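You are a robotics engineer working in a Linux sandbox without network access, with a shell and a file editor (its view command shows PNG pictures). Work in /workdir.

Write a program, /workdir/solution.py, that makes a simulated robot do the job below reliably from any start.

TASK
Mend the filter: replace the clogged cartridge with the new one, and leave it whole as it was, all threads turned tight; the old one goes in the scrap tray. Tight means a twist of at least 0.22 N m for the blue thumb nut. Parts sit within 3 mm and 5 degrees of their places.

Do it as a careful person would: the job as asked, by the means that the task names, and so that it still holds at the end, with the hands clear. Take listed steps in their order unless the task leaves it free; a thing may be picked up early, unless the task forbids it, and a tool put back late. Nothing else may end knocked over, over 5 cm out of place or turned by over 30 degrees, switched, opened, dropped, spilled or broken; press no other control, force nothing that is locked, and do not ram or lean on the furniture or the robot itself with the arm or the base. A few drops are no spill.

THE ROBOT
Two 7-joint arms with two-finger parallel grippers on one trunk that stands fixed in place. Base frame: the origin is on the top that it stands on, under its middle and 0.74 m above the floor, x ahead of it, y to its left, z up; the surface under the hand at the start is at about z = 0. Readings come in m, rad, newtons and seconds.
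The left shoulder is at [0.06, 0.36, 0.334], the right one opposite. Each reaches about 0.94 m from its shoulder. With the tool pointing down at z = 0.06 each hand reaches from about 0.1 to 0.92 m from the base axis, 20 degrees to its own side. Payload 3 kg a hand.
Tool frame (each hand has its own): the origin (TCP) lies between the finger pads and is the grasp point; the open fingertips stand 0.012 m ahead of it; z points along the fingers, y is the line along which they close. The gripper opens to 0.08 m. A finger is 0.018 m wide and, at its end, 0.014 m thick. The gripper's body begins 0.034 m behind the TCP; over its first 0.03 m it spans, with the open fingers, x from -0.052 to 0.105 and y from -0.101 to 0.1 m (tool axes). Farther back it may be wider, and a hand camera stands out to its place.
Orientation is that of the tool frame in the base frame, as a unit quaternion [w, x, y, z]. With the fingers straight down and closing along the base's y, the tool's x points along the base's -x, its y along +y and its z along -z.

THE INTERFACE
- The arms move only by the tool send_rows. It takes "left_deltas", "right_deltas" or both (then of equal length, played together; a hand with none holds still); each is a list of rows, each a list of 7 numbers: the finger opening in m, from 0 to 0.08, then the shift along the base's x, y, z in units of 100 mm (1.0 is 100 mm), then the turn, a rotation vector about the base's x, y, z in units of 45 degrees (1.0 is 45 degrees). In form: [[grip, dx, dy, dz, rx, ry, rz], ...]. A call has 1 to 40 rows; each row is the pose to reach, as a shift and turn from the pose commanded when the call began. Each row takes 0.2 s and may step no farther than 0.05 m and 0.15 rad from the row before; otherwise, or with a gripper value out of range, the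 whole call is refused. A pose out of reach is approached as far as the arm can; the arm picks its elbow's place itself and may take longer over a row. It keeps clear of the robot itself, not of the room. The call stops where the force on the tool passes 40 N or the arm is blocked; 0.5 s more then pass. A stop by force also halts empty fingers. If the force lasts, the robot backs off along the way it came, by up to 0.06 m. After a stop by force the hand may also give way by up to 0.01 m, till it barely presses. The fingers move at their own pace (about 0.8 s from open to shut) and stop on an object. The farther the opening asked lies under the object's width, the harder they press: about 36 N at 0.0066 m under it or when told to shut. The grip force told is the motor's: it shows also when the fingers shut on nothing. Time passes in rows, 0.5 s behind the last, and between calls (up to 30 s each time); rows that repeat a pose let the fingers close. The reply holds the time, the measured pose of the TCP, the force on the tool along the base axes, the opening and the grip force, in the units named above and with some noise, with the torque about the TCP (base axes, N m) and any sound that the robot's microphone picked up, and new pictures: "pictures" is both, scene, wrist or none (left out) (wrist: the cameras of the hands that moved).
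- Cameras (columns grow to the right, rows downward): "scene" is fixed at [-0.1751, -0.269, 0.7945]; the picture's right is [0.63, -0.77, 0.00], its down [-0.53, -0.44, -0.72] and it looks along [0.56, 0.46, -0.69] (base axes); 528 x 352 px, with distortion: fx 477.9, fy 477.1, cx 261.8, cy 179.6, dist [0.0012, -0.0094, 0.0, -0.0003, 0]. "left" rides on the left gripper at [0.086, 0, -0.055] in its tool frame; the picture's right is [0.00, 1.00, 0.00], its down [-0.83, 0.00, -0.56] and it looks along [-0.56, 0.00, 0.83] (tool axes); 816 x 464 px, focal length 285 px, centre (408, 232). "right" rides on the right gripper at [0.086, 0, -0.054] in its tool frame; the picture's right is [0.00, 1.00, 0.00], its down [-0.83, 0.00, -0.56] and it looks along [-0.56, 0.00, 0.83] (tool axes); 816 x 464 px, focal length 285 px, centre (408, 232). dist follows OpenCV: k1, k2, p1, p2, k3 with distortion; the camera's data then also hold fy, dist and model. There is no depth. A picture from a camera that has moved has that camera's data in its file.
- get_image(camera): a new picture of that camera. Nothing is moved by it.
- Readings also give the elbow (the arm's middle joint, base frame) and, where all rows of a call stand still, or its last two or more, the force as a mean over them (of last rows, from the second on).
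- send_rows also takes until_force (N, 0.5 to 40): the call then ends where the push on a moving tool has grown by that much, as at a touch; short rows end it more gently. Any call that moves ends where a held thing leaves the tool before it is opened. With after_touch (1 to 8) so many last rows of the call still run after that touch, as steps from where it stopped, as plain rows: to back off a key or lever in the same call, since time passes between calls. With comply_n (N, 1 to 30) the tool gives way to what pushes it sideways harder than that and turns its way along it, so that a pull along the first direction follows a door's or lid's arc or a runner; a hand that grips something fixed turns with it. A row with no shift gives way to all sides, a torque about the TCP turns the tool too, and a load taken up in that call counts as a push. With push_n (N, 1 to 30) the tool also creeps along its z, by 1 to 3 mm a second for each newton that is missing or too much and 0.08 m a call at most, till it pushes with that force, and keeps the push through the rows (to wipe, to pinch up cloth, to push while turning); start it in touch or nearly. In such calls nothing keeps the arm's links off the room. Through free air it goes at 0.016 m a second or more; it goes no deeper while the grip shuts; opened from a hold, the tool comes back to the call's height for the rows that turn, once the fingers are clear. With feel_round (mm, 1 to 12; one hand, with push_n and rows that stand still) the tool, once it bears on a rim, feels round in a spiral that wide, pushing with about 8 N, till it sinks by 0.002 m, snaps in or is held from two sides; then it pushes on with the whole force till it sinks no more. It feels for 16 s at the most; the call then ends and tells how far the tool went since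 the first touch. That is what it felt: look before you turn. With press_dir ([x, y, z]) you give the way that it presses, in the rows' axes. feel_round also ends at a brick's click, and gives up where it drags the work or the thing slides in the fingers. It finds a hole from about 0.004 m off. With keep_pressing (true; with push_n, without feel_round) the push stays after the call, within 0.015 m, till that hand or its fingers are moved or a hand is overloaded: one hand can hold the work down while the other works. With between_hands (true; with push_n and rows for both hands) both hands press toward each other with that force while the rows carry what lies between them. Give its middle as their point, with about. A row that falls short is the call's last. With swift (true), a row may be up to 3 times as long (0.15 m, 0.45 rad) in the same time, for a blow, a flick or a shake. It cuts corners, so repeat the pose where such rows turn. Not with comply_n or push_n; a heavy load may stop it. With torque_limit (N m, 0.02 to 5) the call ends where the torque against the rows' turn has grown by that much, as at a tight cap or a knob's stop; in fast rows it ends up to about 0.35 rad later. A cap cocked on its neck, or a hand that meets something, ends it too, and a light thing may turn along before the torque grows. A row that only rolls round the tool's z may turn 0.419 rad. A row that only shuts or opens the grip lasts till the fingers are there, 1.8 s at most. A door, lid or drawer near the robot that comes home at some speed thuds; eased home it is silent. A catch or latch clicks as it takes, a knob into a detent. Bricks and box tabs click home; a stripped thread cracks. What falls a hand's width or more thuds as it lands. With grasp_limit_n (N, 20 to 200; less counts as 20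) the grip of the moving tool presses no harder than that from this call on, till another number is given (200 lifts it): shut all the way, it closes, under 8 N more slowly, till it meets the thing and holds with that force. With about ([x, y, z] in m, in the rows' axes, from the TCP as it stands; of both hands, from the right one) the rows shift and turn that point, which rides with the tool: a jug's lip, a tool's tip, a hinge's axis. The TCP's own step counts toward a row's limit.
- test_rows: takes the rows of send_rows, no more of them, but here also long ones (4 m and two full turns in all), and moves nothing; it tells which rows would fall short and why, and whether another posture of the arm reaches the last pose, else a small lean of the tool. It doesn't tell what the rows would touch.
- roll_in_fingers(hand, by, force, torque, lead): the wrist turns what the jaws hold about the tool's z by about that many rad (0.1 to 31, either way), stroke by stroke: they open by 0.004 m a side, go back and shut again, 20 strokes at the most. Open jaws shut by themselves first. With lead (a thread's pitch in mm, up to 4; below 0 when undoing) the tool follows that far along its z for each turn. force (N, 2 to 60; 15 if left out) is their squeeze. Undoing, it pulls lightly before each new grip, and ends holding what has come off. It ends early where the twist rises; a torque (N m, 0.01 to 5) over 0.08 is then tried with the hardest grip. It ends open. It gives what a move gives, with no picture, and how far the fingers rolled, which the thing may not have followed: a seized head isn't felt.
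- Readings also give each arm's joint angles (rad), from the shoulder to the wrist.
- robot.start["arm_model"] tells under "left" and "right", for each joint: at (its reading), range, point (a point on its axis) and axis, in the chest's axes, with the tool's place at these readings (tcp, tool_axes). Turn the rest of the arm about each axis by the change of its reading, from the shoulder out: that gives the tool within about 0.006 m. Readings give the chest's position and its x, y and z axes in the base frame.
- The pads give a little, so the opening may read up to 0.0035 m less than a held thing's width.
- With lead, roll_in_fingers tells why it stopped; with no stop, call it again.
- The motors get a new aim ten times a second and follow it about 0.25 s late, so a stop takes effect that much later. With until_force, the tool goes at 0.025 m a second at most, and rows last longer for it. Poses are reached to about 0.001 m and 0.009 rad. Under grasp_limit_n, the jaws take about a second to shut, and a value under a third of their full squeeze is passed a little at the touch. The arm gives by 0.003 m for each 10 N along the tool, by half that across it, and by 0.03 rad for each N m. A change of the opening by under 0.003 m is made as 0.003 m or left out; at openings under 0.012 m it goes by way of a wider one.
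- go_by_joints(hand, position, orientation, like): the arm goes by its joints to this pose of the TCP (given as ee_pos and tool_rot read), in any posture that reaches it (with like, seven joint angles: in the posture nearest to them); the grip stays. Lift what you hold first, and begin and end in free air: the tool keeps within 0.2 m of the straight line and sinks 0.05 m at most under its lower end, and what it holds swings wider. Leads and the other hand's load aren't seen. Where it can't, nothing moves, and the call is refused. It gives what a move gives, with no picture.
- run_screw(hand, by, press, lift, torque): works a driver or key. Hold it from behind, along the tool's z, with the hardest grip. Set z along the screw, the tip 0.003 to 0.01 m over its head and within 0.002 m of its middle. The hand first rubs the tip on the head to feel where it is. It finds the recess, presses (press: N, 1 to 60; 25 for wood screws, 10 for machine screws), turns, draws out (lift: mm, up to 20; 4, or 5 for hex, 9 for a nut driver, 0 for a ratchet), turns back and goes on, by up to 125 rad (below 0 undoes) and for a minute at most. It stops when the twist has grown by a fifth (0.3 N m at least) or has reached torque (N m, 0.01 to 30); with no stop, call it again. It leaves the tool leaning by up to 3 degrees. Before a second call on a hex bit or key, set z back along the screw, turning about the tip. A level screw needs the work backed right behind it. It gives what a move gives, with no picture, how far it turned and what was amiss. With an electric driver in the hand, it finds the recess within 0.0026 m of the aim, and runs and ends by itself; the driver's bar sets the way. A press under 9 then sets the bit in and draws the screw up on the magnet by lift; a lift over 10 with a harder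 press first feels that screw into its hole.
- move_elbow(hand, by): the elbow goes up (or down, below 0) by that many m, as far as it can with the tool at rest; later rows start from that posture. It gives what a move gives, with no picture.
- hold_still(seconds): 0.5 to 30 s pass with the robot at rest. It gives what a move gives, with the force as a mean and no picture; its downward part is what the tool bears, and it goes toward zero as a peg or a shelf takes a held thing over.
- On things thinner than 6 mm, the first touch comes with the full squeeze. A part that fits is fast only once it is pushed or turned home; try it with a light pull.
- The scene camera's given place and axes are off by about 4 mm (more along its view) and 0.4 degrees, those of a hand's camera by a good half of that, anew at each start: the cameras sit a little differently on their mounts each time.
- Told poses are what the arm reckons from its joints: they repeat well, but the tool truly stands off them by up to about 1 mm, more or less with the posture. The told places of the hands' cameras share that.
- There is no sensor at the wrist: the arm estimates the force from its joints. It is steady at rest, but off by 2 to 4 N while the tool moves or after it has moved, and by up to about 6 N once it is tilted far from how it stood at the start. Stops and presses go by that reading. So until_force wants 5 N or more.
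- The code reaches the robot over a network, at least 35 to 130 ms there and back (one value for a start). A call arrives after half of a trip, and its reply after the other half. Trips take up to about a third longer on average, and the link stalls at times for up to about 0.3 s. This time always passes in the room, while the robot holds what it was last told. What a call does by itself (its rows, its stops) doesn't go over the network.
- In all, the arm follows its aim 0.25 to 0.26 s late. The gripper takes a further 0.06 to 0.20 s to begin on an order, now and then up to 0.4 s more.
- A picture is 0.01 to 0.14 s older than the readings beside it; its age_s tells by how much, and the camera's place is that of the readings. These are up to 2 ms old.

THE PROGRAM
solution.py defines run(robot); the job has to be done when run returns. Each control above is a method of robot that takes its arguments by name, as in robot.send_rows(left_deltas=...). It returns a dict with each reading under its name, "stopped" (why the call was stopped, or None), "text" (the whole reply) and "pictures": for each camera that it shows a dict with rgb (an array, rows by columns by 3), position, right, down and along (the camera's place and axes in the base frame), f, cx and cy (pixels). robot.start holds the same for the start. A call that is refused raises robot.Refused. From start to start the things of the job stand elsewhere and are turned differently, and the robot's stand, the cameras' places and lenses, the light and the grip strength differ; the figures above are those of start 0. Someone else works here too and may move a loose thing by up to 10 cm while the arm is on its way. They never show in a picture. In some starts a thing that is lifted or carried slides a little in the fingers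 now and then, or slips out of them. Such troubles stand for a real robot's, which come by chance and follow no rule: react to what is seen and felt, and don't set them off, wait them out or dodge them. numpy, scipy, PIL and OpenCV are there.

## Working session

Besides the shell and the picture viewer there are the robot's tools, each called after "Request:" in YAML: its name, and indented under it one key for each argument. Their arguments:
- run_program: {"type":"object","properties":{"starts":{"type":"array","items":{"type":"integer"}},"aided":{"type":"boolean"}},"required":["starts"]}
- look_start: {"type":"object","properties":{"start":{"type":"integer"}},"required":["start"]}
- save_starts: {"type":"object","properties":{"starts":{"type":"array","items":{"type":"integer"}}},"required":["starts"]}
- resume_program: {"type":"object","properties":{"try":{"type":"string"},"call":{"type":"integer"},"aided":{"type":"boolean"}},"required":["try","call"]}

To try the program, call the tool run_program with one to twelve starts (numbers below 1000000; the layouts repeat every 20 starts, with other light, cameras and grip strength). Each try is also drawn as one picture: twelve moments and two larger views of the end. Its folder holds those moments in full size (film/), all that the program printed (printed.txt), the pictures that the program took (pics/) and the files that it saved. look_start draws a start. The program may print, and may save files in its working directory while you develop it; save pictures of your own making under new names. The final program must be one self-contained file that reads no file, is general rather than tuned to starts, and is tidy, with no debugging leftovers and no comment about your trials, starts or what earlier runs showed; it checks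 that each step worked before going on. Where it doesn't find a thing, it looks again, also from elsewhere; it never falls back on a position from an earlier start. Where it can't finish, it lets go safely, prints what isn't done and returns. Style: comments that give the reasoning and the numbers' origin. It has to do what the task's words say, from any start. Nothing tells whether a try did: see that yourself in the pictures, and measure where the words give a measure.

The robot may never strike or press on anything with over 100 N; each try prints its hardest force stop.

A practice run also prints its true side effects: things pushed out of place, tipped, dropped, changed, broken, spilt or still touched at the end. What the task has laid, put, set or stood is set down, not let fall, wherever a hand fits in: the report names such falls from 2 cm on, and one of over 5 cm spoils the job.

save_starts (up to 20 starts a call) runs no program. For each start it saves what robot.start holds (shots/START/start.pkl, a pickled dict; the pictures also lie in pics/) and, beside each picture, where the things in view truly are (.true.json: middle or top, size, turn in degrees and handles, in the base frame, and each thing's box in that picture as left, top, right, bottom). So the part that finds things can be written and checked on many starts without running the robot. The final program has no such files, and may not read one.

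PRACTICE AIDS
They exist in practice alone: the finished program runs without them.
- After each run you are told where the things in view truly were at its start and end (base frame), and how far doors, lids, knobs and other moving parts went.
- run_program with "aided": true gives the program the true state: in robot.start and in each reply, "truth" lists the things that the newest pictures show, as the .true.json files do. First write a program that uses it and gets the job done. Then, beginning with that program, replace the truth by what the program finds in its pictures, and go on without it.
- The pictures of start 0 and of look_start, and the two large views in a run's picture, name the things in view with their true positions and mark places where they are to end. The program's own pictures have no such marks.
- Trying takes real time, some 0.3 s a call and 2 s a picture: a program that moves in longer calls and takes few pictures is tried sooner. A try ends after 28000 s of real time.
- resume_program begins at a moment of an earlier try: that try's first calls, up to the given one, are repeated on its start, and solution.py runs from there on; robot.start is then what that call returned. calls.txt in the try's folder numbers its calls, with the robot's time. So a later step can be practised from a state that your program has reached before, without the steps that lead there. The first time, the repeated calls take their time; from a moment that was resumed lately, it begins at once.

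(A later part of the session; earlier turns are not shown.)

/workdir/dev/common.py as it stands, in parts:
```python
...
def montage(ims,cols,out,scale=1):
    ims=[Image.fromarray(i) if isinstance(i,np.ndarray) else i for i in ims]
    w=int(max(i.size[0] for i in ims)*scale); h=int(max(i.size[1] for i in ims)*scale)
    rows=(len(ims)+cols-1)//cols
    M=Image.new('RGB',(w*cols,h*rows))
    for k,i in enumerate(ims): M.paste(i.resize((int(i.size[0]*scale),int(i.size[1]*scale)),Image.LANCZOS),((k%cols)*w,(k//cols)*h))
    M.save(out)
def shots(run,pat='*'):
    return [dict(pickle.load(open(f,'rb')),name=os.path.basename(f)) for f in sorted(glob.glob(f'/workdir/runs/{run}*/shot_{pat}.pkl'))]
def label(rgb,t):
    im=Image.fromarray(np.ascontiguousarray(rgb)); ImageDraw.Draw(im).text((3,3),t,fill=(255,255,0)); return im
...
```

View /workdir/start0/pics/000_scene.png

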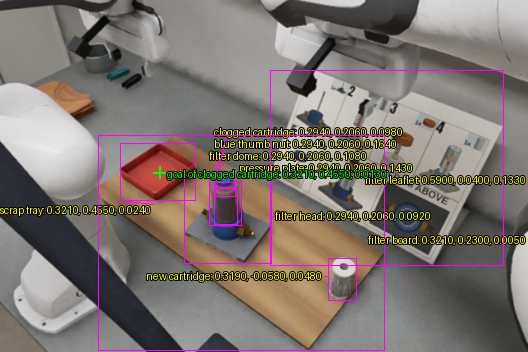

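```bash
cd /workdir; ls runs/007_start1 runs/008_start1; cat runs/008_start1/printed.txt | cut -c1-260 | head -150
```

```text
runs/007_start1:
calls.txt
film
film.png
pics
printed.txt
shot_001_right_survey.pkl
shot_002_right_above.pkl
shot_003_right_cal.pkl
shot_004_right_cal.pkl
shot_005_right_cal.pkl
shot_006_right_cal.pkl
shot_007_right_cal.pkl
shot_008_right_cal.pkl
shot_009_right_nut_lifted.pkl
shot_010_right_nut_over.pkl
shot_011_right_nut_down.pkl
shot_012_right_nut_left.pkl
shot_013_right_nut_high.pkl
shot_014_right_dome_on.pkl
shot_015_right_dome_on.pkl
shot_016_right_dome_at.pkl
shot_017_right_dome_grip.pkl
shot_018_right_dome_lifted.pkl
shot_019_right_dome_over.pkl
shot_020_right_dome_down.pkl
shot_021_right_dome_left.pkl
shot_022_right_dome_high.pkl
shot_023_right_plate_on.pkl
shot_024_right_plate_on.pkl
shot_025_right_plate_at.pkl
shot_026_right_plate_grip.pkl
shot_027_right_plate_lifted.pkl
shot_028_right_plate_over.pkl
shot_029_right_plate_down.pkl
shot_030_right_plate_left.pkl
shot_031_right_plate_high.pkl
shot_032_right_old_on.pkl
shot_033_right_old_on.pkl
shot_034_right_old_at.pkl
shot_035_right_old_grip.pkl
shot_036_right_old_lifted.pkl
shot_037_right_old_over.pkl
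shot_038_right_old_down.pkl
shot_039_right_old_left.pkl
shot_040_right_old_high.pkl
shot_041_right_bare.pkl
shot_042_right_bare.pkl
shot_043_right_bare.pkl
shot_044_right_bare.pkl
solution.py

runs/008_start1:
calls.txt
film
film.png
pics
printed.txt
shot_001_right_new_pre.pkl
shot_002_right_new_pre.pkl
shot_003_right_new_at.pkl
shot_004_right_new_grip.pkl
shot_005_right_new_held.pkl
shot_006_right_new_seated.pkl
shot_007_right_new_done.pkl
shot_008_right_plate_pre.pkl
shot_009_right_plate_pre.pkl
shot_010_right_plate_at.pkl
shot_011_right_plate_grip.pkl
shot_012_right_plate_held.pkl
shot_013_right_plate_seated.pkl
shot_014_right_plate_done.pkl
shot_015_right_dome_pre.pkl
shot_016_right_dome_pre.pkl
shot_017_right_dome_at.pkl
shot_018_right_dome_grip.pkl
shot_019_right_dome_held.pkl
shot_020_right_dome_seated.pkl
shot_021_right_dome_done.pkl
shot_022_right_nut_pre.pkl
shot_023_right_nut_pre.pkl
shot_024_right_nut_at.pkl
shot_025_right_nut_grip.pkl
shot_026_right_nut_held.pkl
shot_027_right_nut_on.pkl
solution.py
go         t=183.3 real=229 p=[ 0.3537 -0.1972  0.23  ] e=[-0.3 -0.2  0. ] r=[ 0.1 -0.2  0.1] F=[-0.3 -1.4 -0.3] T=[0.3, 0.05, -0.05] w=0.08 gf=0.0 q4=2.866 q7=0.415
go         t=185.1 real=230 p=[ 0.3539 -0.1971  0.1312] e=[-0.1 -0.1 -0.3] r=[-0.  -0.2  0.1] F=[ 0.  -2.8 -0.2] T=[0.19, -0.01, 0.08] w=0.0701 gf=0.0 q4=2.929 q7=0.438
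go         t=186.7 real=231 p=[ 0.3542 -0.1972  0.0917] e=[ 0.2 -0.2  0.2] r=[-0.  -0.2 -0. ] F=[ 0.4 -0.1 -0.4] T=[-0.02, 0.05, 0.09] w=0.0701 gf=0.1 q4=2.922 q7=0.496
jaw        t=188.4 real=234 p=[ 0.3542 -0.1972  0.0918] e=[ 0.2 -0.2  0.3] r=[-0.  -0.2 -0. ] F=[ 0.3  0.  -0.2] T=[-0.04, 0.04, 0.1] w=0.0394 gf=32.0 q4=2.922 q7=0.497
go         t=190.6 real=238 p=[ 0.3539 -0.1967  0.2755] e=[-0.1  0.3  0.5] r=[-0.  -0.2  0.1] F=[ 1.  -1.7 -1.6] T=[0.17, 0.0, 0.09] w=0.0394 gf=31.6 q4=2.801 q7=0.408
   TRUTH new cartridge ([0.354, -0.197, 0.232], -169.0, 0, [0.193, 0.271])
go         t=193.3 real=241 p=[0.3991 0.0766 0.2748] e=[ 0.1  0.6 -0.2] r=[-0.  -0.2  0.1] F=[-0.3 -1.  -1.1] T=[0.09, -0.09, -0.05] w=0.0394 gf=32.3 q4=2.129 q7=0.948
   TRUTH new cartridge ([0.399, 0.077, 0.231], -169.0, 0, [0.192, 0.27])
go         t=194.5 real=242 p=[0.4005 0.0763 0.2648] e=[ 0.   0.3 -0.2] r=[-0.  -0.2  0.1] F=[-0.9 -1.5 -1.8] T=[0.13, -0.06, 0.0] w=0.0394 gf=32.0 q4=2.138 q7=0.953
enter      t=195.9 real=244 p=[0.4006 0.076  0.2446] e=[ 0.1  0.  -0.4] r=[-0.  -0.2  0.1] F=[ 0.5 -1.7 -1.3] T=[0.14, 0.05, 0.09] w=0.0394 gf=31.8 q4=2.159 q7=0.969
down[1.5 0. ] t=201.1 real=251 p=[0.4009 0.0759 0.1416] e=[ 0.4 -0.1  3.1] r=[-0.  -0.2 -0. ] F=[ 0.2 -0.1  0.8] T=[0.09, -0.02, -0.13] w=0.0394 gf=31.9 q4=2.208 q7=1.07 stopped in row 22 (right hand): the force on the tool changed by as much as was asked; the
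   TRUTH new cartridge ([0.4, 0.076, 0.098], -169.0, 1, [0.059, 0.137])
   TRUTH filter head ([0.399, 0.076, 0.092], -120.0, 0, [0.009, 0.174])
go         t=203.0 real=254 p=[0.4008 0.0756 0.2653] e=[-0.1 -0.3  0.3] r=[0. 0. 0.] F=[-0.2  0.1 -1.6] T=[-0.02, 0.0, -0.1] w=0.0394 gf=32.6 q4=2.138 q7=0.951
go         t=204.2 real=255 p=[0.3987 0.0735 0.265 ] e=[-0.3  0.5  0. ] r=[0. 0. 0.] F=[ 0.9 -0.2 -0.8] T=[0.0, 0.11, -0.06] w=0.0394 gf=32.3 q4=2.15 q7=0.948
enter      t=205.5 real=257 p=[0.3986 0.0736 0.2452] e=[-0.4  0.6  0.2] r=[-0.   0.   0.1] F=[ 1.1 -0.8  0.6] T=[0.02, 0.09, 0.0] w=0.0394 gf=32.1 q4=2.169 q7=0.962
down[ 0. -3.] t=210.2 real=263 p=[0.3987 0.0735 0.1552] e=[-0.3  0.5 16.7] r=[-0.   0.   0.1] F=[0.  0.5 1. ] T=[0.01, -0.01, 0.13] w=0.0394 gf=32.0 q4=2.217 q7=1.049 stopped in row 21 (right hand): the force on the tool changed by as much as was asked; the co
   TRUTH new cartridge ([0.398, 0.074, 0.112], -168.0, 1, [0.073, 0.152])
   TRUTH filter head ([0.399, 0.076, 0.092], -120.0, 0, [0.009, 0.174])
go         t=212.0 real=266 p=[0.3983 0.0728 0.2654] e=[-0.4 -0.7  0.4] r=[ 0.  -0.  -0.1] F=[-1.6 -1.5 -2.3] T=[0.15, -0.11, 0.04] w=0.0392 gf=31.6 q4=2.152 q7=0.946
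go         t=213.1 real=267 p=[0.4034 0.0758 0.2653] e=[-0.1 -0.2  0.3] r=[0. 0. 0.] F=[ 2.  -0.8 -1.3] T=[0.05, 0.2, 0.07] w=0.0392 gf=32.0 q4=2.133 q7=0.948
enter      t=214.5 real=269 p=[0.4033 0.0758 0.2454] e=[-0.2 -0.2  0.4] r=[0. 0. 0.] F=[ 1.1 -1.9  0.6] T=[0.19, 0.2, -0.07] w=0.0392 gf=31.8 q4=2.152 q7=0.962
down[4.5 0. ] t=219.1 real=277 p=[0.4035 0.0758 0.1548] e=[ 0.  -0.2 16.3] r=[ 0.  -0.  -0.1] F=[-0.1  0.7 -0.2] T=[-0.09, -0.06, 0.09] w=0.0392 gf=31.4 q4=2.201 q7=1.047 stopped in row 21 (right hand): the force on the tool changed by as much as was asked; th
   TRUTH new cartridge ([0.403, 0.076, 0.112], -168.0, 1, [0.073, 0.151])
   TRUTH filter head ([0.399, 0.076, 0.092], -120.0, 0, [0.009, 0.174])
go         t=220.9 real=279 p=[0.4029 0.0755 0.265 ] e=[-0.6 -0.3  0. ] r=[-0.   0.   0.1] F=[ 0.7 -1.7 -2.8] T=[0.16, 0.19, 0.05] w=0.0392 gf=31.6 q4=2.135 q7=0.948
go         t=222.0 real=281 p=[0.3988 0.0754 0.2655] e=[-0.2 -0.6  0.5] r=[-0.   0.   0.1] F=[ 0.5 -0.6 -0.7] T=[0.07, 0.13, -0.01] w=0.0392 gf=31.7 q4=2.143 q7=0.949
enter      t=223.4 real=282 p=[0.3987 0.0753 0.2448] e=[-0.3 -0.7 -0.2] r=[-0.   0.   0.1] F=[-0.1 -2.5 -1.1] T=[0.19, -0.05, -0.02] w=0.0392 gf=31.9 q4=2.164 q7=0.965
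down[0. 0.] t=228.6 real=290 p=[0.3985 0.076  0.1411] e=[-0.5  0.   2.6] r=[-0.   0.   0.1] F=[ 1.1 -1.2  0.6] T=[0.2, 0.05, -0.07] w=0.039 gf=30.7 q4=2.213 q7=1.065 stopped in row 22 (right hand): the force on the tool changed by as much as was asked; the com
   TRUTH new cartridge ([0.398, 0.076, 0.098], -167.0, 0, [0.059, 0.137])
   TRUTH filter head ([0.399, 0.076, 0.092], -120.0, 0, [0.009, 0.174])
jaw        t=229.6 real=292 p=[0.3985 0.076  0.141 ] e=[ 0.   0.  -0.1] r=[0. 0. 0.] F=[ 1.4 -1.3  0.3] T=[0.21, 0.06, -0.07] w=0.055 gf=0.1 q4=2.213 q7=1.065
   TRUTH new cartridge ([0.398, 0.076, 0.098], -167.0, 0, [0.059, 0.137])
go         t=230.7 real=293 p=[0.3998 0.0753 0.1995] e=[ 0.8 -0.7 -0.5] r=[ 0.  -0.  -0.1] F=[-0.3  0.4  0.9] T=[-0.04, 0.02, 0.04] w=0.055 gf=0.0 q4=2.196 q7=1.002
go         t=232.7 real=294 p=[0.2619 0.1548 0.2295] e=[ 0.5 -0.7 -0.5] r=[-0.  -0.1  0.1] F=[-0.7  0.3 -1.9] T=[-0.09, -0.08, -0.05] w=0.055 gf=0.0 q4=2.171 q7=1.623
go         t=234.9 real=297 p=[0.262  0.1554 0.0626] e=[ 0.6 -0.1 -0.2] r=[-0.  -0.1  0.2] F=[ 0.4 -0.4  0.5] T=[0.15, 0.11, -0.12] w=0.0602 gf=0.1 q4=2.182 q7=1.81
go         t=236.6 real=298 p=[0.2615 0.1552 0.0227] e=[ 0.1 -0.3 -0.1] r=[-0.  -0.1  0.2] F=[ 0.6 -0.7 -1.3] T=[0.13, 0.14, 0.07] w=0.0602 gf=0.1 q4=2.152 q7=1.847
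jaw        t=238.2 real=301 p=[0.2616 0.1552 0.0227] e=[ 0.2 -0.3 -0.1] r=[-0.  -0.1  0.2] F=[ 0.6 -1.  -1.2] T=[0.16, 0.13, 0.07] w=0.0366 gf=31.8 q4=2.152 q7=1.847
go         t=240.3 real=304 p=[0.262  0.1552 0.2102] e=[ 0.6 -0.3  0.2] r=[-0.   0.   0.1] F=[ 0.2 -0.6 -0.3] T=[0.12, 0.14, -0.03] w=0.0366 gf=31.8 q4=2.183 q7=1.637
   TRUTH pressure plate ([0.261, 0.155, 0.202], -120.0, 0, [0.196, 0.208])
go         t=242.2 real=306 p=[0.4    0.0758 0.2096] e=[ 1.  -0.2 -0.4] r=[-0.   0.   0.1] F=[ 1.2 -1.1 -1. ] T=[0.07, 0.3, 0.04] w=0.0366 gf=31.8 q4=2.187 q7=1.326
   TRUTH pressure plate ([0.399, 0.076, 0.202], -120.0, 0, [0.196, 0.208])
go         t=243.4 real=308 p=[0.4006 0.0762 0.1952] e=[0.6 0.2 0.2] r=[-0.   0.   0.2] F=[-0.3 -0.3 -0.1] T=[-0.05, 0.02, 0.11] w=0.0366 gf=32.0 q4=2.192 q7=1.337
enter      t=244.7 real=310 p=[0.4007 0.0764 0.1867] e=[ 0.7  0.4 11.7] r=[-0.  -0.1  0.2] F=[ 1.8 -0.4 -0.7] T=[-0.07, 0.21, 0.06] w=0.0366 gf=32.2 q4=2.196 q7=1.344 stopped in row 4 (right hand): the force on the tool changed by as much as was asked; the com
down[1. 0.] t=246.5 real=313 p=[0.4004 0.0757 0.1676] e=[ 0.4 -0.3 20.1] r=[0. 0. 0.] F=[-0.8 -2.1 -1. ] T=[0.18, -0.04, 0.07] w=0.0366 gf=31.7 q4=2.206 q7=1.36 stopped in row 6 (right hand): the force on the tool changed by as much as was asked; the commanded
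   TRUTH pressure plate ([0.4, 0.076, 0.16], -120.0, 1, [0.154, 0.166])
   TRUTH filter head ([0.399, 0.076, 0.092], -120.0, 0, [0.009, 0.174])
go         t=247.4 real=314 p=[0.4002 0.0752 0.1953] e=[-0.2 -0.5  0.3] r=[ 0.1  0.1 -0.1] F=[ 1.9 -0.1  0.9] T=[-0.05, 0.3, -0.05] w=0.0366 gf=32.2 q4=2.196 q7=1.335
go         t=248.6 real=316 p=[0.399  0.0745 0.195 ] e=[0.  0.5 0. ] r=[0. 0. 0.] F=[-1.  -1.5 -1.1] T=[0.11, 0.02, -0.05] w=0.0366 gf=31.4 q4=2.201 q7=1.335
enter      t=249.9 real=318 p=[0.3989 0.0744 0.1874] e=[-0.1  0.4 12.4] r=[0.1 0.1 0. ] F=[0.6 1.5 0.1] T=[-0.01, 0.14, -0.04] w=0.0365 gf=31.8 q4=2.206 q7=1.34 stopped in row 4 (right hand): the force on the tool changed by as much as was asked; the commanded
down[ 0. -2.] t=251.4 real=322 p=[0.3989 0.0752 0.1728] e=[-0.1  1.2 25.3] r=[-0.   0.  -0.1] F=[-0.9  3.9 -0.1] T=[-0.08, 0.0, -0.09] w=0.0365 gf=31.1 q4=2.208 q7=1.354 stopped in row 5 (right hand): the force on the tool changed by as much as was asked; the 
   TRUTH pressure plate ([0.399, 0.075, 0.165], -120.0, 1, [0.159, 0.172])
   TRUTH filter head ([0.399, 0.076, 0.092], -120.0, 0, [0.009, 0.174])
go         t=252.3 real=324 p=[0.3985 0.0732 0.1946] e=[-0.4 -2.  -0.4] r=[-0.1  0.  -0. ] F=[ 1.1 -1.7 -2. ] T=[0.13, 0.09, -0.08] w=0.0365 gf=31.6 q4=2.206 q7=1.333
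go         t=253.5 real=325 p=[0.3958 0.0746 0.1945] e=[-0.2 -1.4 -0.5] r=[-0.1  0.   0.1] F=[ 1.5 -0.2 -1.6] T=[-0.02, 0.15, -0.04] w=0.0365 gf=32.0 q4=2.208 q7=1.339
enter      t=254.7 real=328 p=[0.3961 0.075  0.1874] e=[ 0.1 -1.  12.4] r=[-0.1  0.   0.1] F=[ 0.9 -1.7  0.5] T=[0.19, 0.08, -0.1] w=0.0365 gf=32.0 q4=2.21 q7=1.344 stopped in row 3 (right hand): the force on the tool changed by as much as was asked; the comma
down[-3.  0.] t=255.8 real=330 p=[0.3965 0.0753 0.1873] e=[ 0.5 -0.7 39.8] r=[0. 0. 0.] F=[ 1.6 -0.3  1.1] T=[0.09, 0.13, -0.11] w=0.0365 gf=31.1 q4=2.208 q7=1.344 stopped in row 2 (right hand): the force on the tool changed by as much as was asked; the comman
   TRUTH pressure plate ([0.396, 0.076, 0.18], -120.0, 0, [0.174, 0.186])
   TRUTH filter head ([0.399, 0.076, 0.092], -120.0, 0, [0.009, 0.174])
go         t=256.5 real=331 p=[0.3961 0.0747 0.1952] e=[-0.4 -0.6  0.2] r=[ 0.1 -0.  -0. ] F=[ 0.1 -1.6 -1.5] T=[0.23, 0.0, -0.1] w=0.0365 gf=31.8 q4=2.208 q7=1.337
go         t=257.7 real=332 p=[0.3984 0.0747 0.1955] e=[-0.6 -1.3  0.5] r=[-0.  -0.1 -0. ] F=[-0.5 -0.3  0.4] T=[0.1, -0.11, -0.09] w=0.0365 gf=31.6 q4=2.201 q7=1.335
enter      t=259.0 real=334 p=[0.3991 0.0752 0.1743] e=[ 0.1 -0.8 -0.7] r=[ 0.   0.  -0.1] F=[ 0.7  0.  -0.6] T=[0.17, -0.02, -0.2] w=0.0365 gf=31.6 q4=2.208 q7=1.353
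down[0. 0.] t=260.3 real=337 p=[0.399  0.0755 0.1668] e=[ 0.  -0.5 19.3] r=[0. 0. 0.] F=[ 1.   0.  -0.7] T=[0.04, 0.14, -0.06] w=0.0365 gf=31.5 q4=2.21 q7=1.36 stopped in row 4 (right hand): the force on the tool changed by as much as was asked; the commanded 
   TRUTH pressure plate ([0.399, 0.076, 0.16], -121.0, 0, [0.154, 0.166])
   TRUTH filter head ([0.399, 0.076, 0.092], -120.0, 0, [0.009, 0.174])
jaw        t=261.5 real=339 p=[0.3983 0.0747 0.1668] e=[-0.7 -0.8  0. ] r=[0. 0. 0.] F=[ 1.2 -0.3 -1.4] T=[0.07, 0.2, -0.03] w=0.0555 gf=0.0 q4=2.213 q7=1.36
   TRUTH pressure plate ([0.399, 0.077, 0.143], -120.0, 0, [0.137, 0.149])
go         t=262.7 real=340 p=[0.3986 0.0755 0.2004] e=[-0.4 -0.5  0.4] r=[ 0.   0.  -0.1] F=[-0.4 -1.1 -1.6] T=[0.06, -0.08, -0.04] w=0.0555 gf=0.1 q4=2.196 q7=1.332
go         t=264.7 real=342 p=[ 0.3995 -0.1003  0.2299] e=[-0.8 -0.4 -0.1] r=[-0.   0.1 -0.1] F=[-1.4  0.  -0.1] T=[0.09, -0.07, -0.03] w=0.0555 gf=0.1 q4=2.59 q7=0.593
go         t=266.5 real=344 p=[ 0.3996 -0.1001  0.136 ] e=[-0.7 -0.2  0. ] r=[ 0.1  0.1 -0.1] F=[ 0.6 -1.9 -1.1] T=[0.13, -0.01, -0.02] w=0.08 gf=0.0 q4=2.641 q7=0.661
go         t=268.1 real=346 p=[ 0.4001 -0.1002  0.0963] e=[-0.2 -0.3  0.3] r=[ 0.1  0.1 -0. ] F=[ 0.1 -0.1  0. ] T=[0.0, 0.09, -0.02] w=0.08 gf=0.0 q4=2.635 q7=0.724
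jaw        t=269.8 real=349 p=[ 0.4001 -0.1002  0.0963] e=[-0.2 -0.3  0.3] r=[-0.   0.1 -0.1] F=[0.1 0.2 0. ] T=[-0.05, 0.08, -0.02] w=0.0571 gf=32.0 q4=2.634 q7=0.726
go         t=271.6 real=352 p=[ 0.3993 -0.1002  0.2761] e=[-1.  -0.3  1.1] r=[ 0.1  0.1 -0.1] F=[ 0.2 -0.9 -1.7] T=[0.23, 0.0, -0.07] w=0.0571 gf=31.7 q4=2.539 q7=0.576
   TRUTH filter dome ([0.4, -0.1, 0.237], -120.0, 0, [0.189, 0.286])
go         t=273.6 real=355 p=[0.3983 0.076  0.2748] e=[-0.7 -0.  -0.2] r=[ 0.1  0.1 -0. ] F=[ 1.4 -1.7  0.1] T=[0.31, 0.08, 0.01] w=0.0571 gf=32.1 q4=2.131 q7=0.939
   TRUTH filter dome ([0.399, 0.076, 0.236], -120.0, 0, [0.188, 0.285])
go         t=274.8 real=356 p=[0.3992 0.0762 0.2701] e=[-0.8  0.2  0.1] r=[-0.   0.1 -0. ] F=[ 0.4 -1.1 -0.8] T=[0.26, -0.04, -0.02] w=0.0571 gf=31.8 q4=2.133 q7=0.942
enter      t=276.1 real=358 p=[0.3997 0.0756 0.2499] e=[-0.3 -0.4 -0.1] r=[ 0.1  0.1 -0. ] F=[-0.5  0.6 -0.6] T=[0.01, -0.08, 0.0] w=0.0571 gf=31.4 q4=2.155 q7=0.953
down[1. 0.] t=281.2 real=366 p=[0.3996 0.0758 0.1489] e=[-0.4 -0.2  5.9] r=[-0.   0.1 -0.1] F=[ 0.2 -1.8 -0.3] T=[0.29, 0.11, -0.02] w=0.0571 gf=32.0 q4=2.21 q7=1.04 stopped in row 22 (right hand): the force on the tool changed by as much as was asked; the com
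   TRUTH filter dome ([0.4, 0.076, 0.111], -120.0, 0, [0.062, 0.159])
   TRUTH filter head ([0.399, 0.076, 0.092], -120.0, 0, [0.009, 0.174])
go         t=283.2 real=369 p=[0.3989 0.0754 0.2704] e=[-0.7 -0.4  0.4] r=[ 0.1 -0.   0.1] F=[ 0.  -0.2 -2.1] T=[-0.05, -0.11, -0.08] w=0.0571 gf=32.0 q4=2.136 q7=0.941
go         t=284.3 real=371 p=[0.3987 0.0739 0.2698] e=[-0.3 -0.1 -0.2] r=[ 0.1 -0.   0.1] F=[ 1.7 -1.3 -1.3] T=[0.08, 0.1, -0.06] w=0.0571 gf=31.9 q4=2.142 q7=0.939
enter      t=285.7 real=372 p=[0.3989 0.0739 0.25  ] e=[-0.1 -0.1  0. ] r=[ 0.1 -0.   0.1] F=[-0.4 -1.5  1.6] T=[0.04, -0.19, 0.0] w=0.0571 gf=31.9 q4=2.161 q7=0.951
down[ 0. -2.] t=290.8 real=381 p=[0.3992 0.0752 0.1486] e=[0.2 1.2 5.6] r=[ 0.1 -0.   0.1] F=[-0.5  2.5  0.4] T=[0.17, 0.03, 0.0] w=0.0571 gf=31.9 q4=2.213 q7=1.038 stopped in row 22 (right hand): the force on the tool changed by as much as was asked; the comm
   TRUTH filter dome ([0.399, 0.075, 0.111], -120.0, 0, [0.062, 0.159])
   TRUTH filter head ([0.399, 0.076, 0.092], -120.0, 0, [0.009, 0.174])
go         t=292.8 real=385 p=[0.3983 0.0737 0.2697] e=[-0.9 -1.5 -0.3] r=[-0.1 -0.   0. ] F=[-0.7 -1.2 -1.3] T=[0.05, -0.13, -0.07] w=0.0571 gf=31.5 q4=2.142 q7=0.937
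go         t=293.9 real=386 p=[0.3955 0.0748 0.2698] e=[-0.5 -1.2 -0.2] r=[0. 0. 0.] F=[-0.4 -1.9 -0.2] T=[0.1, -0.09, -0.1] w=0.0571 gf=32.0 q4=2.145 q7=0.942
enter      t=295.3 real=388 p=[0.3959 0.0749 0.2504] e=[-0.1 -1.1  0.4] r=[0. 0. 0.] F=[ 0.7 -0.5  0. ] T=[-0.15, -0.01, -0.04] w=0.0571 gf=32.1 q4=2.166 q7=0.955
down[-3.  0.] t=299.6 real=394 p=[0.3957 0.0755 0.1687] e=[-0.3 -0.5 25.7] r=[0. 0. 0.] F=[ 0.4 -1.9  0.4] T=[0.11, 0.05, -0.01] w=0.0571 gf=32.0 q4=2.215 q7=1.023 stopped in row 19 (right hand): the force on the tool changed by as much as was asked; the comma
   TRUTH filter dome ([0.396, 0.076, 0.131], -120.0, 0, [0.082, 0.179])
   TRUTH filter head ([0.399, 0.076, 0.092], -120.0, 0, [0.009, 0.174])
go         t=301.4 real=396 p=[0.3951 0.0742 0.2702] e=[-0.6 -1.3  0.2] r=[-0.1 -0.   0. ] F=[ 0.9  0.1 -3.4] T=[0.01, -0.11, -0.1] w=0.0571 gf=32.2 q4=2.147 q7=0.941
go         t=302.5 real=397 p=[0.3986 0.0749 0.2698] e=[-0.4 -1.1 -0.2] r=[0. 0. 0.] F=[-0.1 -1.5 -1.9] T=[0.21, -0.13, -0.16] w=0.0571 gf=32.3 q4=2.138 q7=0.939
enter      t=303.9 real=399 p=[0.3995 0.0753 0.2497] e=[ 0.5 -0.7 -0.3] r=[0. 0. 0.] F=[ 1.1 -0.9 -1.2] T=[0.11, 0.05, 0.03] w=0.0571 gf=31.6 q4=2.157 q7=0.951
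down[0. 0.] t=309.0 real=406 p=[0.3994 0.0756 0.1485] e=[ 0.4 -0.4  5.5] r=[-0.1 -0.   0. ] F=[ 1.5 -1.5  0.9] T=[0.24, 0.08, 0.03] w=0.0571 gf=31.4 q4=2.211 q7=1.037 stopped in row 22 (right hand): the force on the tool changed by as much as was asked; the co
   TRUTH filter dome ([0.4, 0.076, 0.111], -120.0, 0, [0.062, 0.159])
   TRUTH filter head ([0.399, 0.076, 0.092], -120.0, 0, [0.009, 0.174])
jaw        t=310.2 real=409 p=[0.3993 0.0755 0.1484] e=[-0.1 -0.1 -0.1] r=[-0.  -0.  -0.1] F=[ 1.2 -1.7  0.4] T=[0.23, 0.06, 0.04] w=0.08 gf=0.0 q4=2.211 q7=1.037
   TRUTH filter dome ([0.399, 0.076, 0.11], -120.0, 1, [0.061, 0.16])
go         t=311.4 real=409 p=[0.3982 0.0758 0.1999] e=[-0.8 -0.2 -0.1] r=[ 0.1  0.  -0. ] F=[ 0.8  0.  -0.8] T=[0.03, 0.06, -0.09] w=0.08 gf=0.1 q4=2.194 q7=0.991
go         t=313.6 real=411 p=[ 0.2769 -0.0456  0.2298] e=[-0.5 -0.4 -0.2] r=[-0.   0.1 -0.2] F=[ 0.8  0.1 -1.2] T=[0.06, 0.02, 0.06] w=0.08 gf=0.2 q4=2.726 q7=0.031
go         t=315.8 real=413 p=[ 0.2765 -0.0459  0.0625] e=[-0.9 -0.7 -0.3] r=[-0.   0.1 -0.2] F=[ 0.9 -1.4 -0.5] T=[0.13, 0.09, 0.03] w=0.06 gf=0.1 q4=2.756 q7=0.407
go         t=317.4 real=415 p=[ 0.2769 -0.0457  0.0224] e=[-0.5 -0.5 -0.4] r=[-0.   0.1 -0.2] F=[-0.1 -1.2  0.1] T=[0.13, -0.11, -0.02] w=0.06 gf=0.0 q4=2.707 q7=0.541
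jaw        t=319.1 real=418 p=[ 0.2769 -0.0458  0.0224] e=[-0.5 -0.6 -0.4] r=[-0.   0.1 -0.2] F=[ 0.3 -1.2  0.3] T=[0.13, -0.08, -0.02] w=0.035 gf=32.0 q4=2.707 q7=0.541
go         t=321.1 real=421 p=[ 0.2765 -0.0455  0.2105] e=[-0.9 -0.3  0.5] r=[-0.   0.1 -0.2] F=[ 1.7 -0.7 -0.8] T=[0.15, 0.04, -0.1] w=0.035 gf=31.8 q4=2.744 q7=0.01
   TRUTH blue thumb nut ([0.277, -0.045, 0.205], -83.0, 0, [0.197, 0.213])
go         t=323.1 real=424 p=[0.3985 0.0753 0.2096] e=[-0.5 -0.7 -0.4] r=[-0.   0.1 -0.2] F=[0.5 0.5 1.5] T=[-0.15, -0.03, 0.07] w=0.035 gf=31.7 q4=2.19 q7=0.215
   TRUTH blue thumb nut ([0.399, 0.076, 0.204], -83.0, 0, [0.196, 0.212])
go         t=324.3 real=426 p=[0.3996 0.0753 0.193 ] e=[-0.4 -0.7  0. ] r=[-0.   0.1 -0.2] F=[-0.6 -1.2  0.5] T=[0.06, -0.03, 0.12] w=0.035 gf=31.9 q4=2.196 q7=0.23
down[1. 0.] t=326.2 real=429 p=[0.3987 0.0758 0.177 ] e=[-1.3 -0.2  5. ] r=[-0.   0.1 -0.2] F=[-1.9 -0.1  0.8] T=[-0.03, -0.18, 0.12] w=0.035 gf=31.7 q4=2.203 q7=0.25 stopped in row 7 (right hand): the force on the tool changed by as much as was asked; the com
   TRUTH blue thumb nut ([0.399, 0.076, 0.171], -83.0, 0, [0.163, 0.179])
   TRUTH filter head ([0.399, 0.076, 0.092], -120.0, 0, [0.009, 0.174])
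go         t=327.1 real=431 p=[0.3999 0.0755 0.1938] e=[ 1.2 -0.3  0.8] r=[ 0.1 -0.1 -0. ] F=[-1.5  0.8 -1.4] T=[0.0, -0.15, -0.01] w=0.035 gf=31.5 q4=2.194 q7=0.23
go         t=328.2 real=432 p=[0.4    0.074  0.1925] e=[ 1.   0.  -0.5] r=[0. 0. 0.] F=[-1.  -0.2 -1.4] T=[0.07, -0.06, 0.03] w=0.035 gf=32.4 q4=2.199 q7=0.229
down[ 0. -2.] t=329.6 real=435 p=[0.3996 0.0739 0.1868] e=[ 0.6 -0.1 14.8] r=[0. 0. 0.] F=[ 1.8 -0.6 -0.9] T=[0.07, 0.25, 0.05] w=0.035 gf=31.9 q4=2.201 q7=0.234 stopped in row 4 (right hand): the force on the tool changed by as much as was asked; the commande
   TRUTH blue thumb nut ([0.4, 0.074, 0.181], -83.0, 5, [0.171, 0.191])
   TRUTH filter head ([0.399, 0.074, 0.092], -119.0, 0, [0.009, 0.174])
go         t=330.4 real=436 p=[0.3999 0.0739 0.1932] e=[0.3 0.  0.2] r=[0. 0. 0.] F=[ 0.1 -0.8 -0.9] T=[0.12, 0.1, 0.03] w=0.035 gf=31.6 q4=2.199 q7=0.227
go         t=331.5 real=437 p=[0.3968 0.0759 0.1929] e=[ 0.8 -0.1 -0.1] r=[0. 0. 0.] F=[ 1.3 -1.4  0.3] T=[0.26, 0.2, 0.1] w=0.035 gf=31.6 q4=2.199 q7=0.234
down[-3.  0.] t=332.9 real=439 p=[0.3964 0.0756 0.1877] e=[ 0.4 -0.4 15.7] r=[0. 0. 0.] F=[ 1.3 -1.   0.7] T=[0.23, 0.19, 0.11] w=0.035 gf=31.5 q4=2.204 q7=0.239 stopped in row 4 (right hand): the force on the tool changed by as much as was asked; the commande
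   TRUTH blue thumb nut ([0.397, 0.076, 0.182], -83.0, 5, [0.172, 0.193])
   TRUTH filter head ([0.399, 0.074, 0.092], -119.0, 0, [0.009, 0.174])
go         t=333.6 real=441 p=[0.3964 0.0755 0.193 ] e=[ 0.  -0.1  0. ] r=[0. 0. 0.] F=[-0.1 -0.1 -0.7] T=[0.12, -0.02, 0.1] w=0.035 gf=31.8 q4=2.203 q7=0.234
go         t=334.8 real=442 p=[0.3994 0.0761 0.1929] e=[ 0.4  0.1 -0.1] r=[0. 0. 0.] F=[ 0.8 -0.3 -0.5] T=[0.13, 0.03, 0.12] w=0.035 gf=32.2 q4=2.194 q7=0.232
down[0. 0.] t=336.2 real=444 p=[0.3994 0.0758 0.1871] e=[ 0.4 -0.2 15.1] r=[0. 0. 0.] F=[-1.6 -1.6  1. ] T=[0.22, -0.18, 0.15] w=0.035 gf=32.1 q4=2.197 q7=0.237 stopped in row 4 (right hand): the force on the tool changed by as much as was asked; the commanded
   TRUTH blue thumb nut ([0.4, 0.076, 0.182], -83.0, 5, [0.171, 0.192])
   TRUTH filter head ([0.399, 0.074, 0.092], -119.0, 0, [0.009, 0.174])
```

```bash
cd /workdir; cat > dev/v1.py <<'E'
import sys; sys.path.insert(0,'dev')
from common import *
S=shots('007')
sel=[0,1,2,8,9,12,13,17]
montage([label(S[i]['pic']['rgb'],S[i]['name']) for i in sel],2,'dev/a.png')
E
python dev/v1.py
```

```text
(no output)
```

View /workdir/dev/a.png

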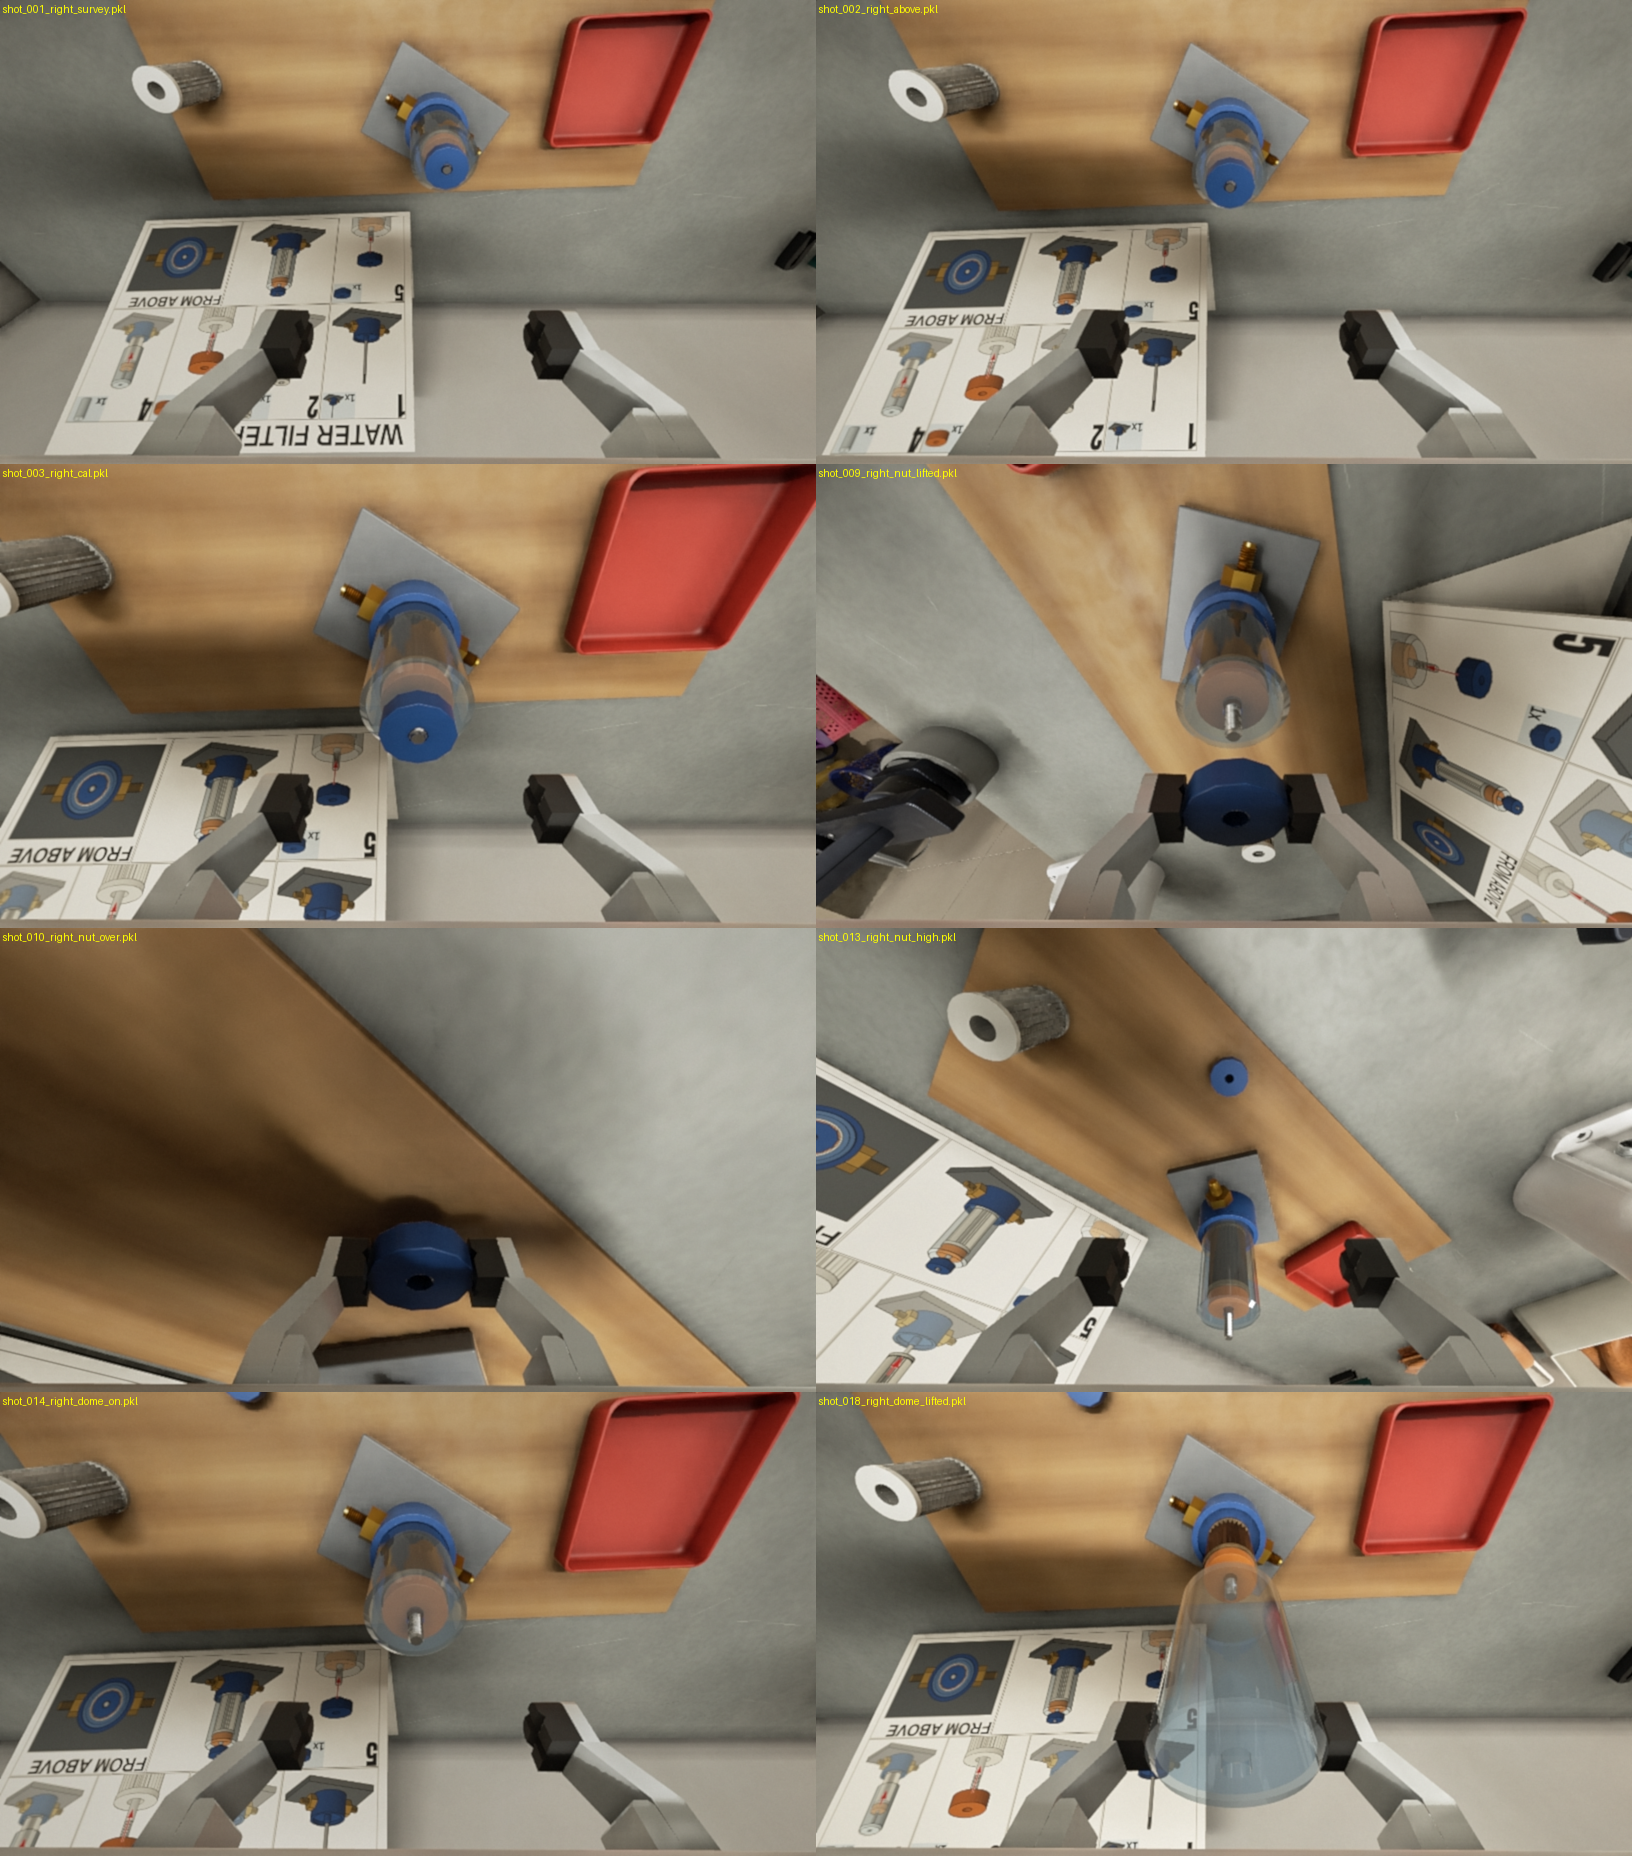

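```bash
cd /workdir; cat > dev/v1.py <<'E'
import sys; sys.path.insert(0,'dev')
from common import *
S=shots('007'); T=shots('008')
ims=[S[i] for i in (21,23,26,32,35,41)]+[T[i] for i in (0,4,14,15)]
montage([label(s['pic']['rgb'],s['name']) for s in ims],2,'dev/a.png')
E
python dev/v1.py
```

```text
(no output)
```

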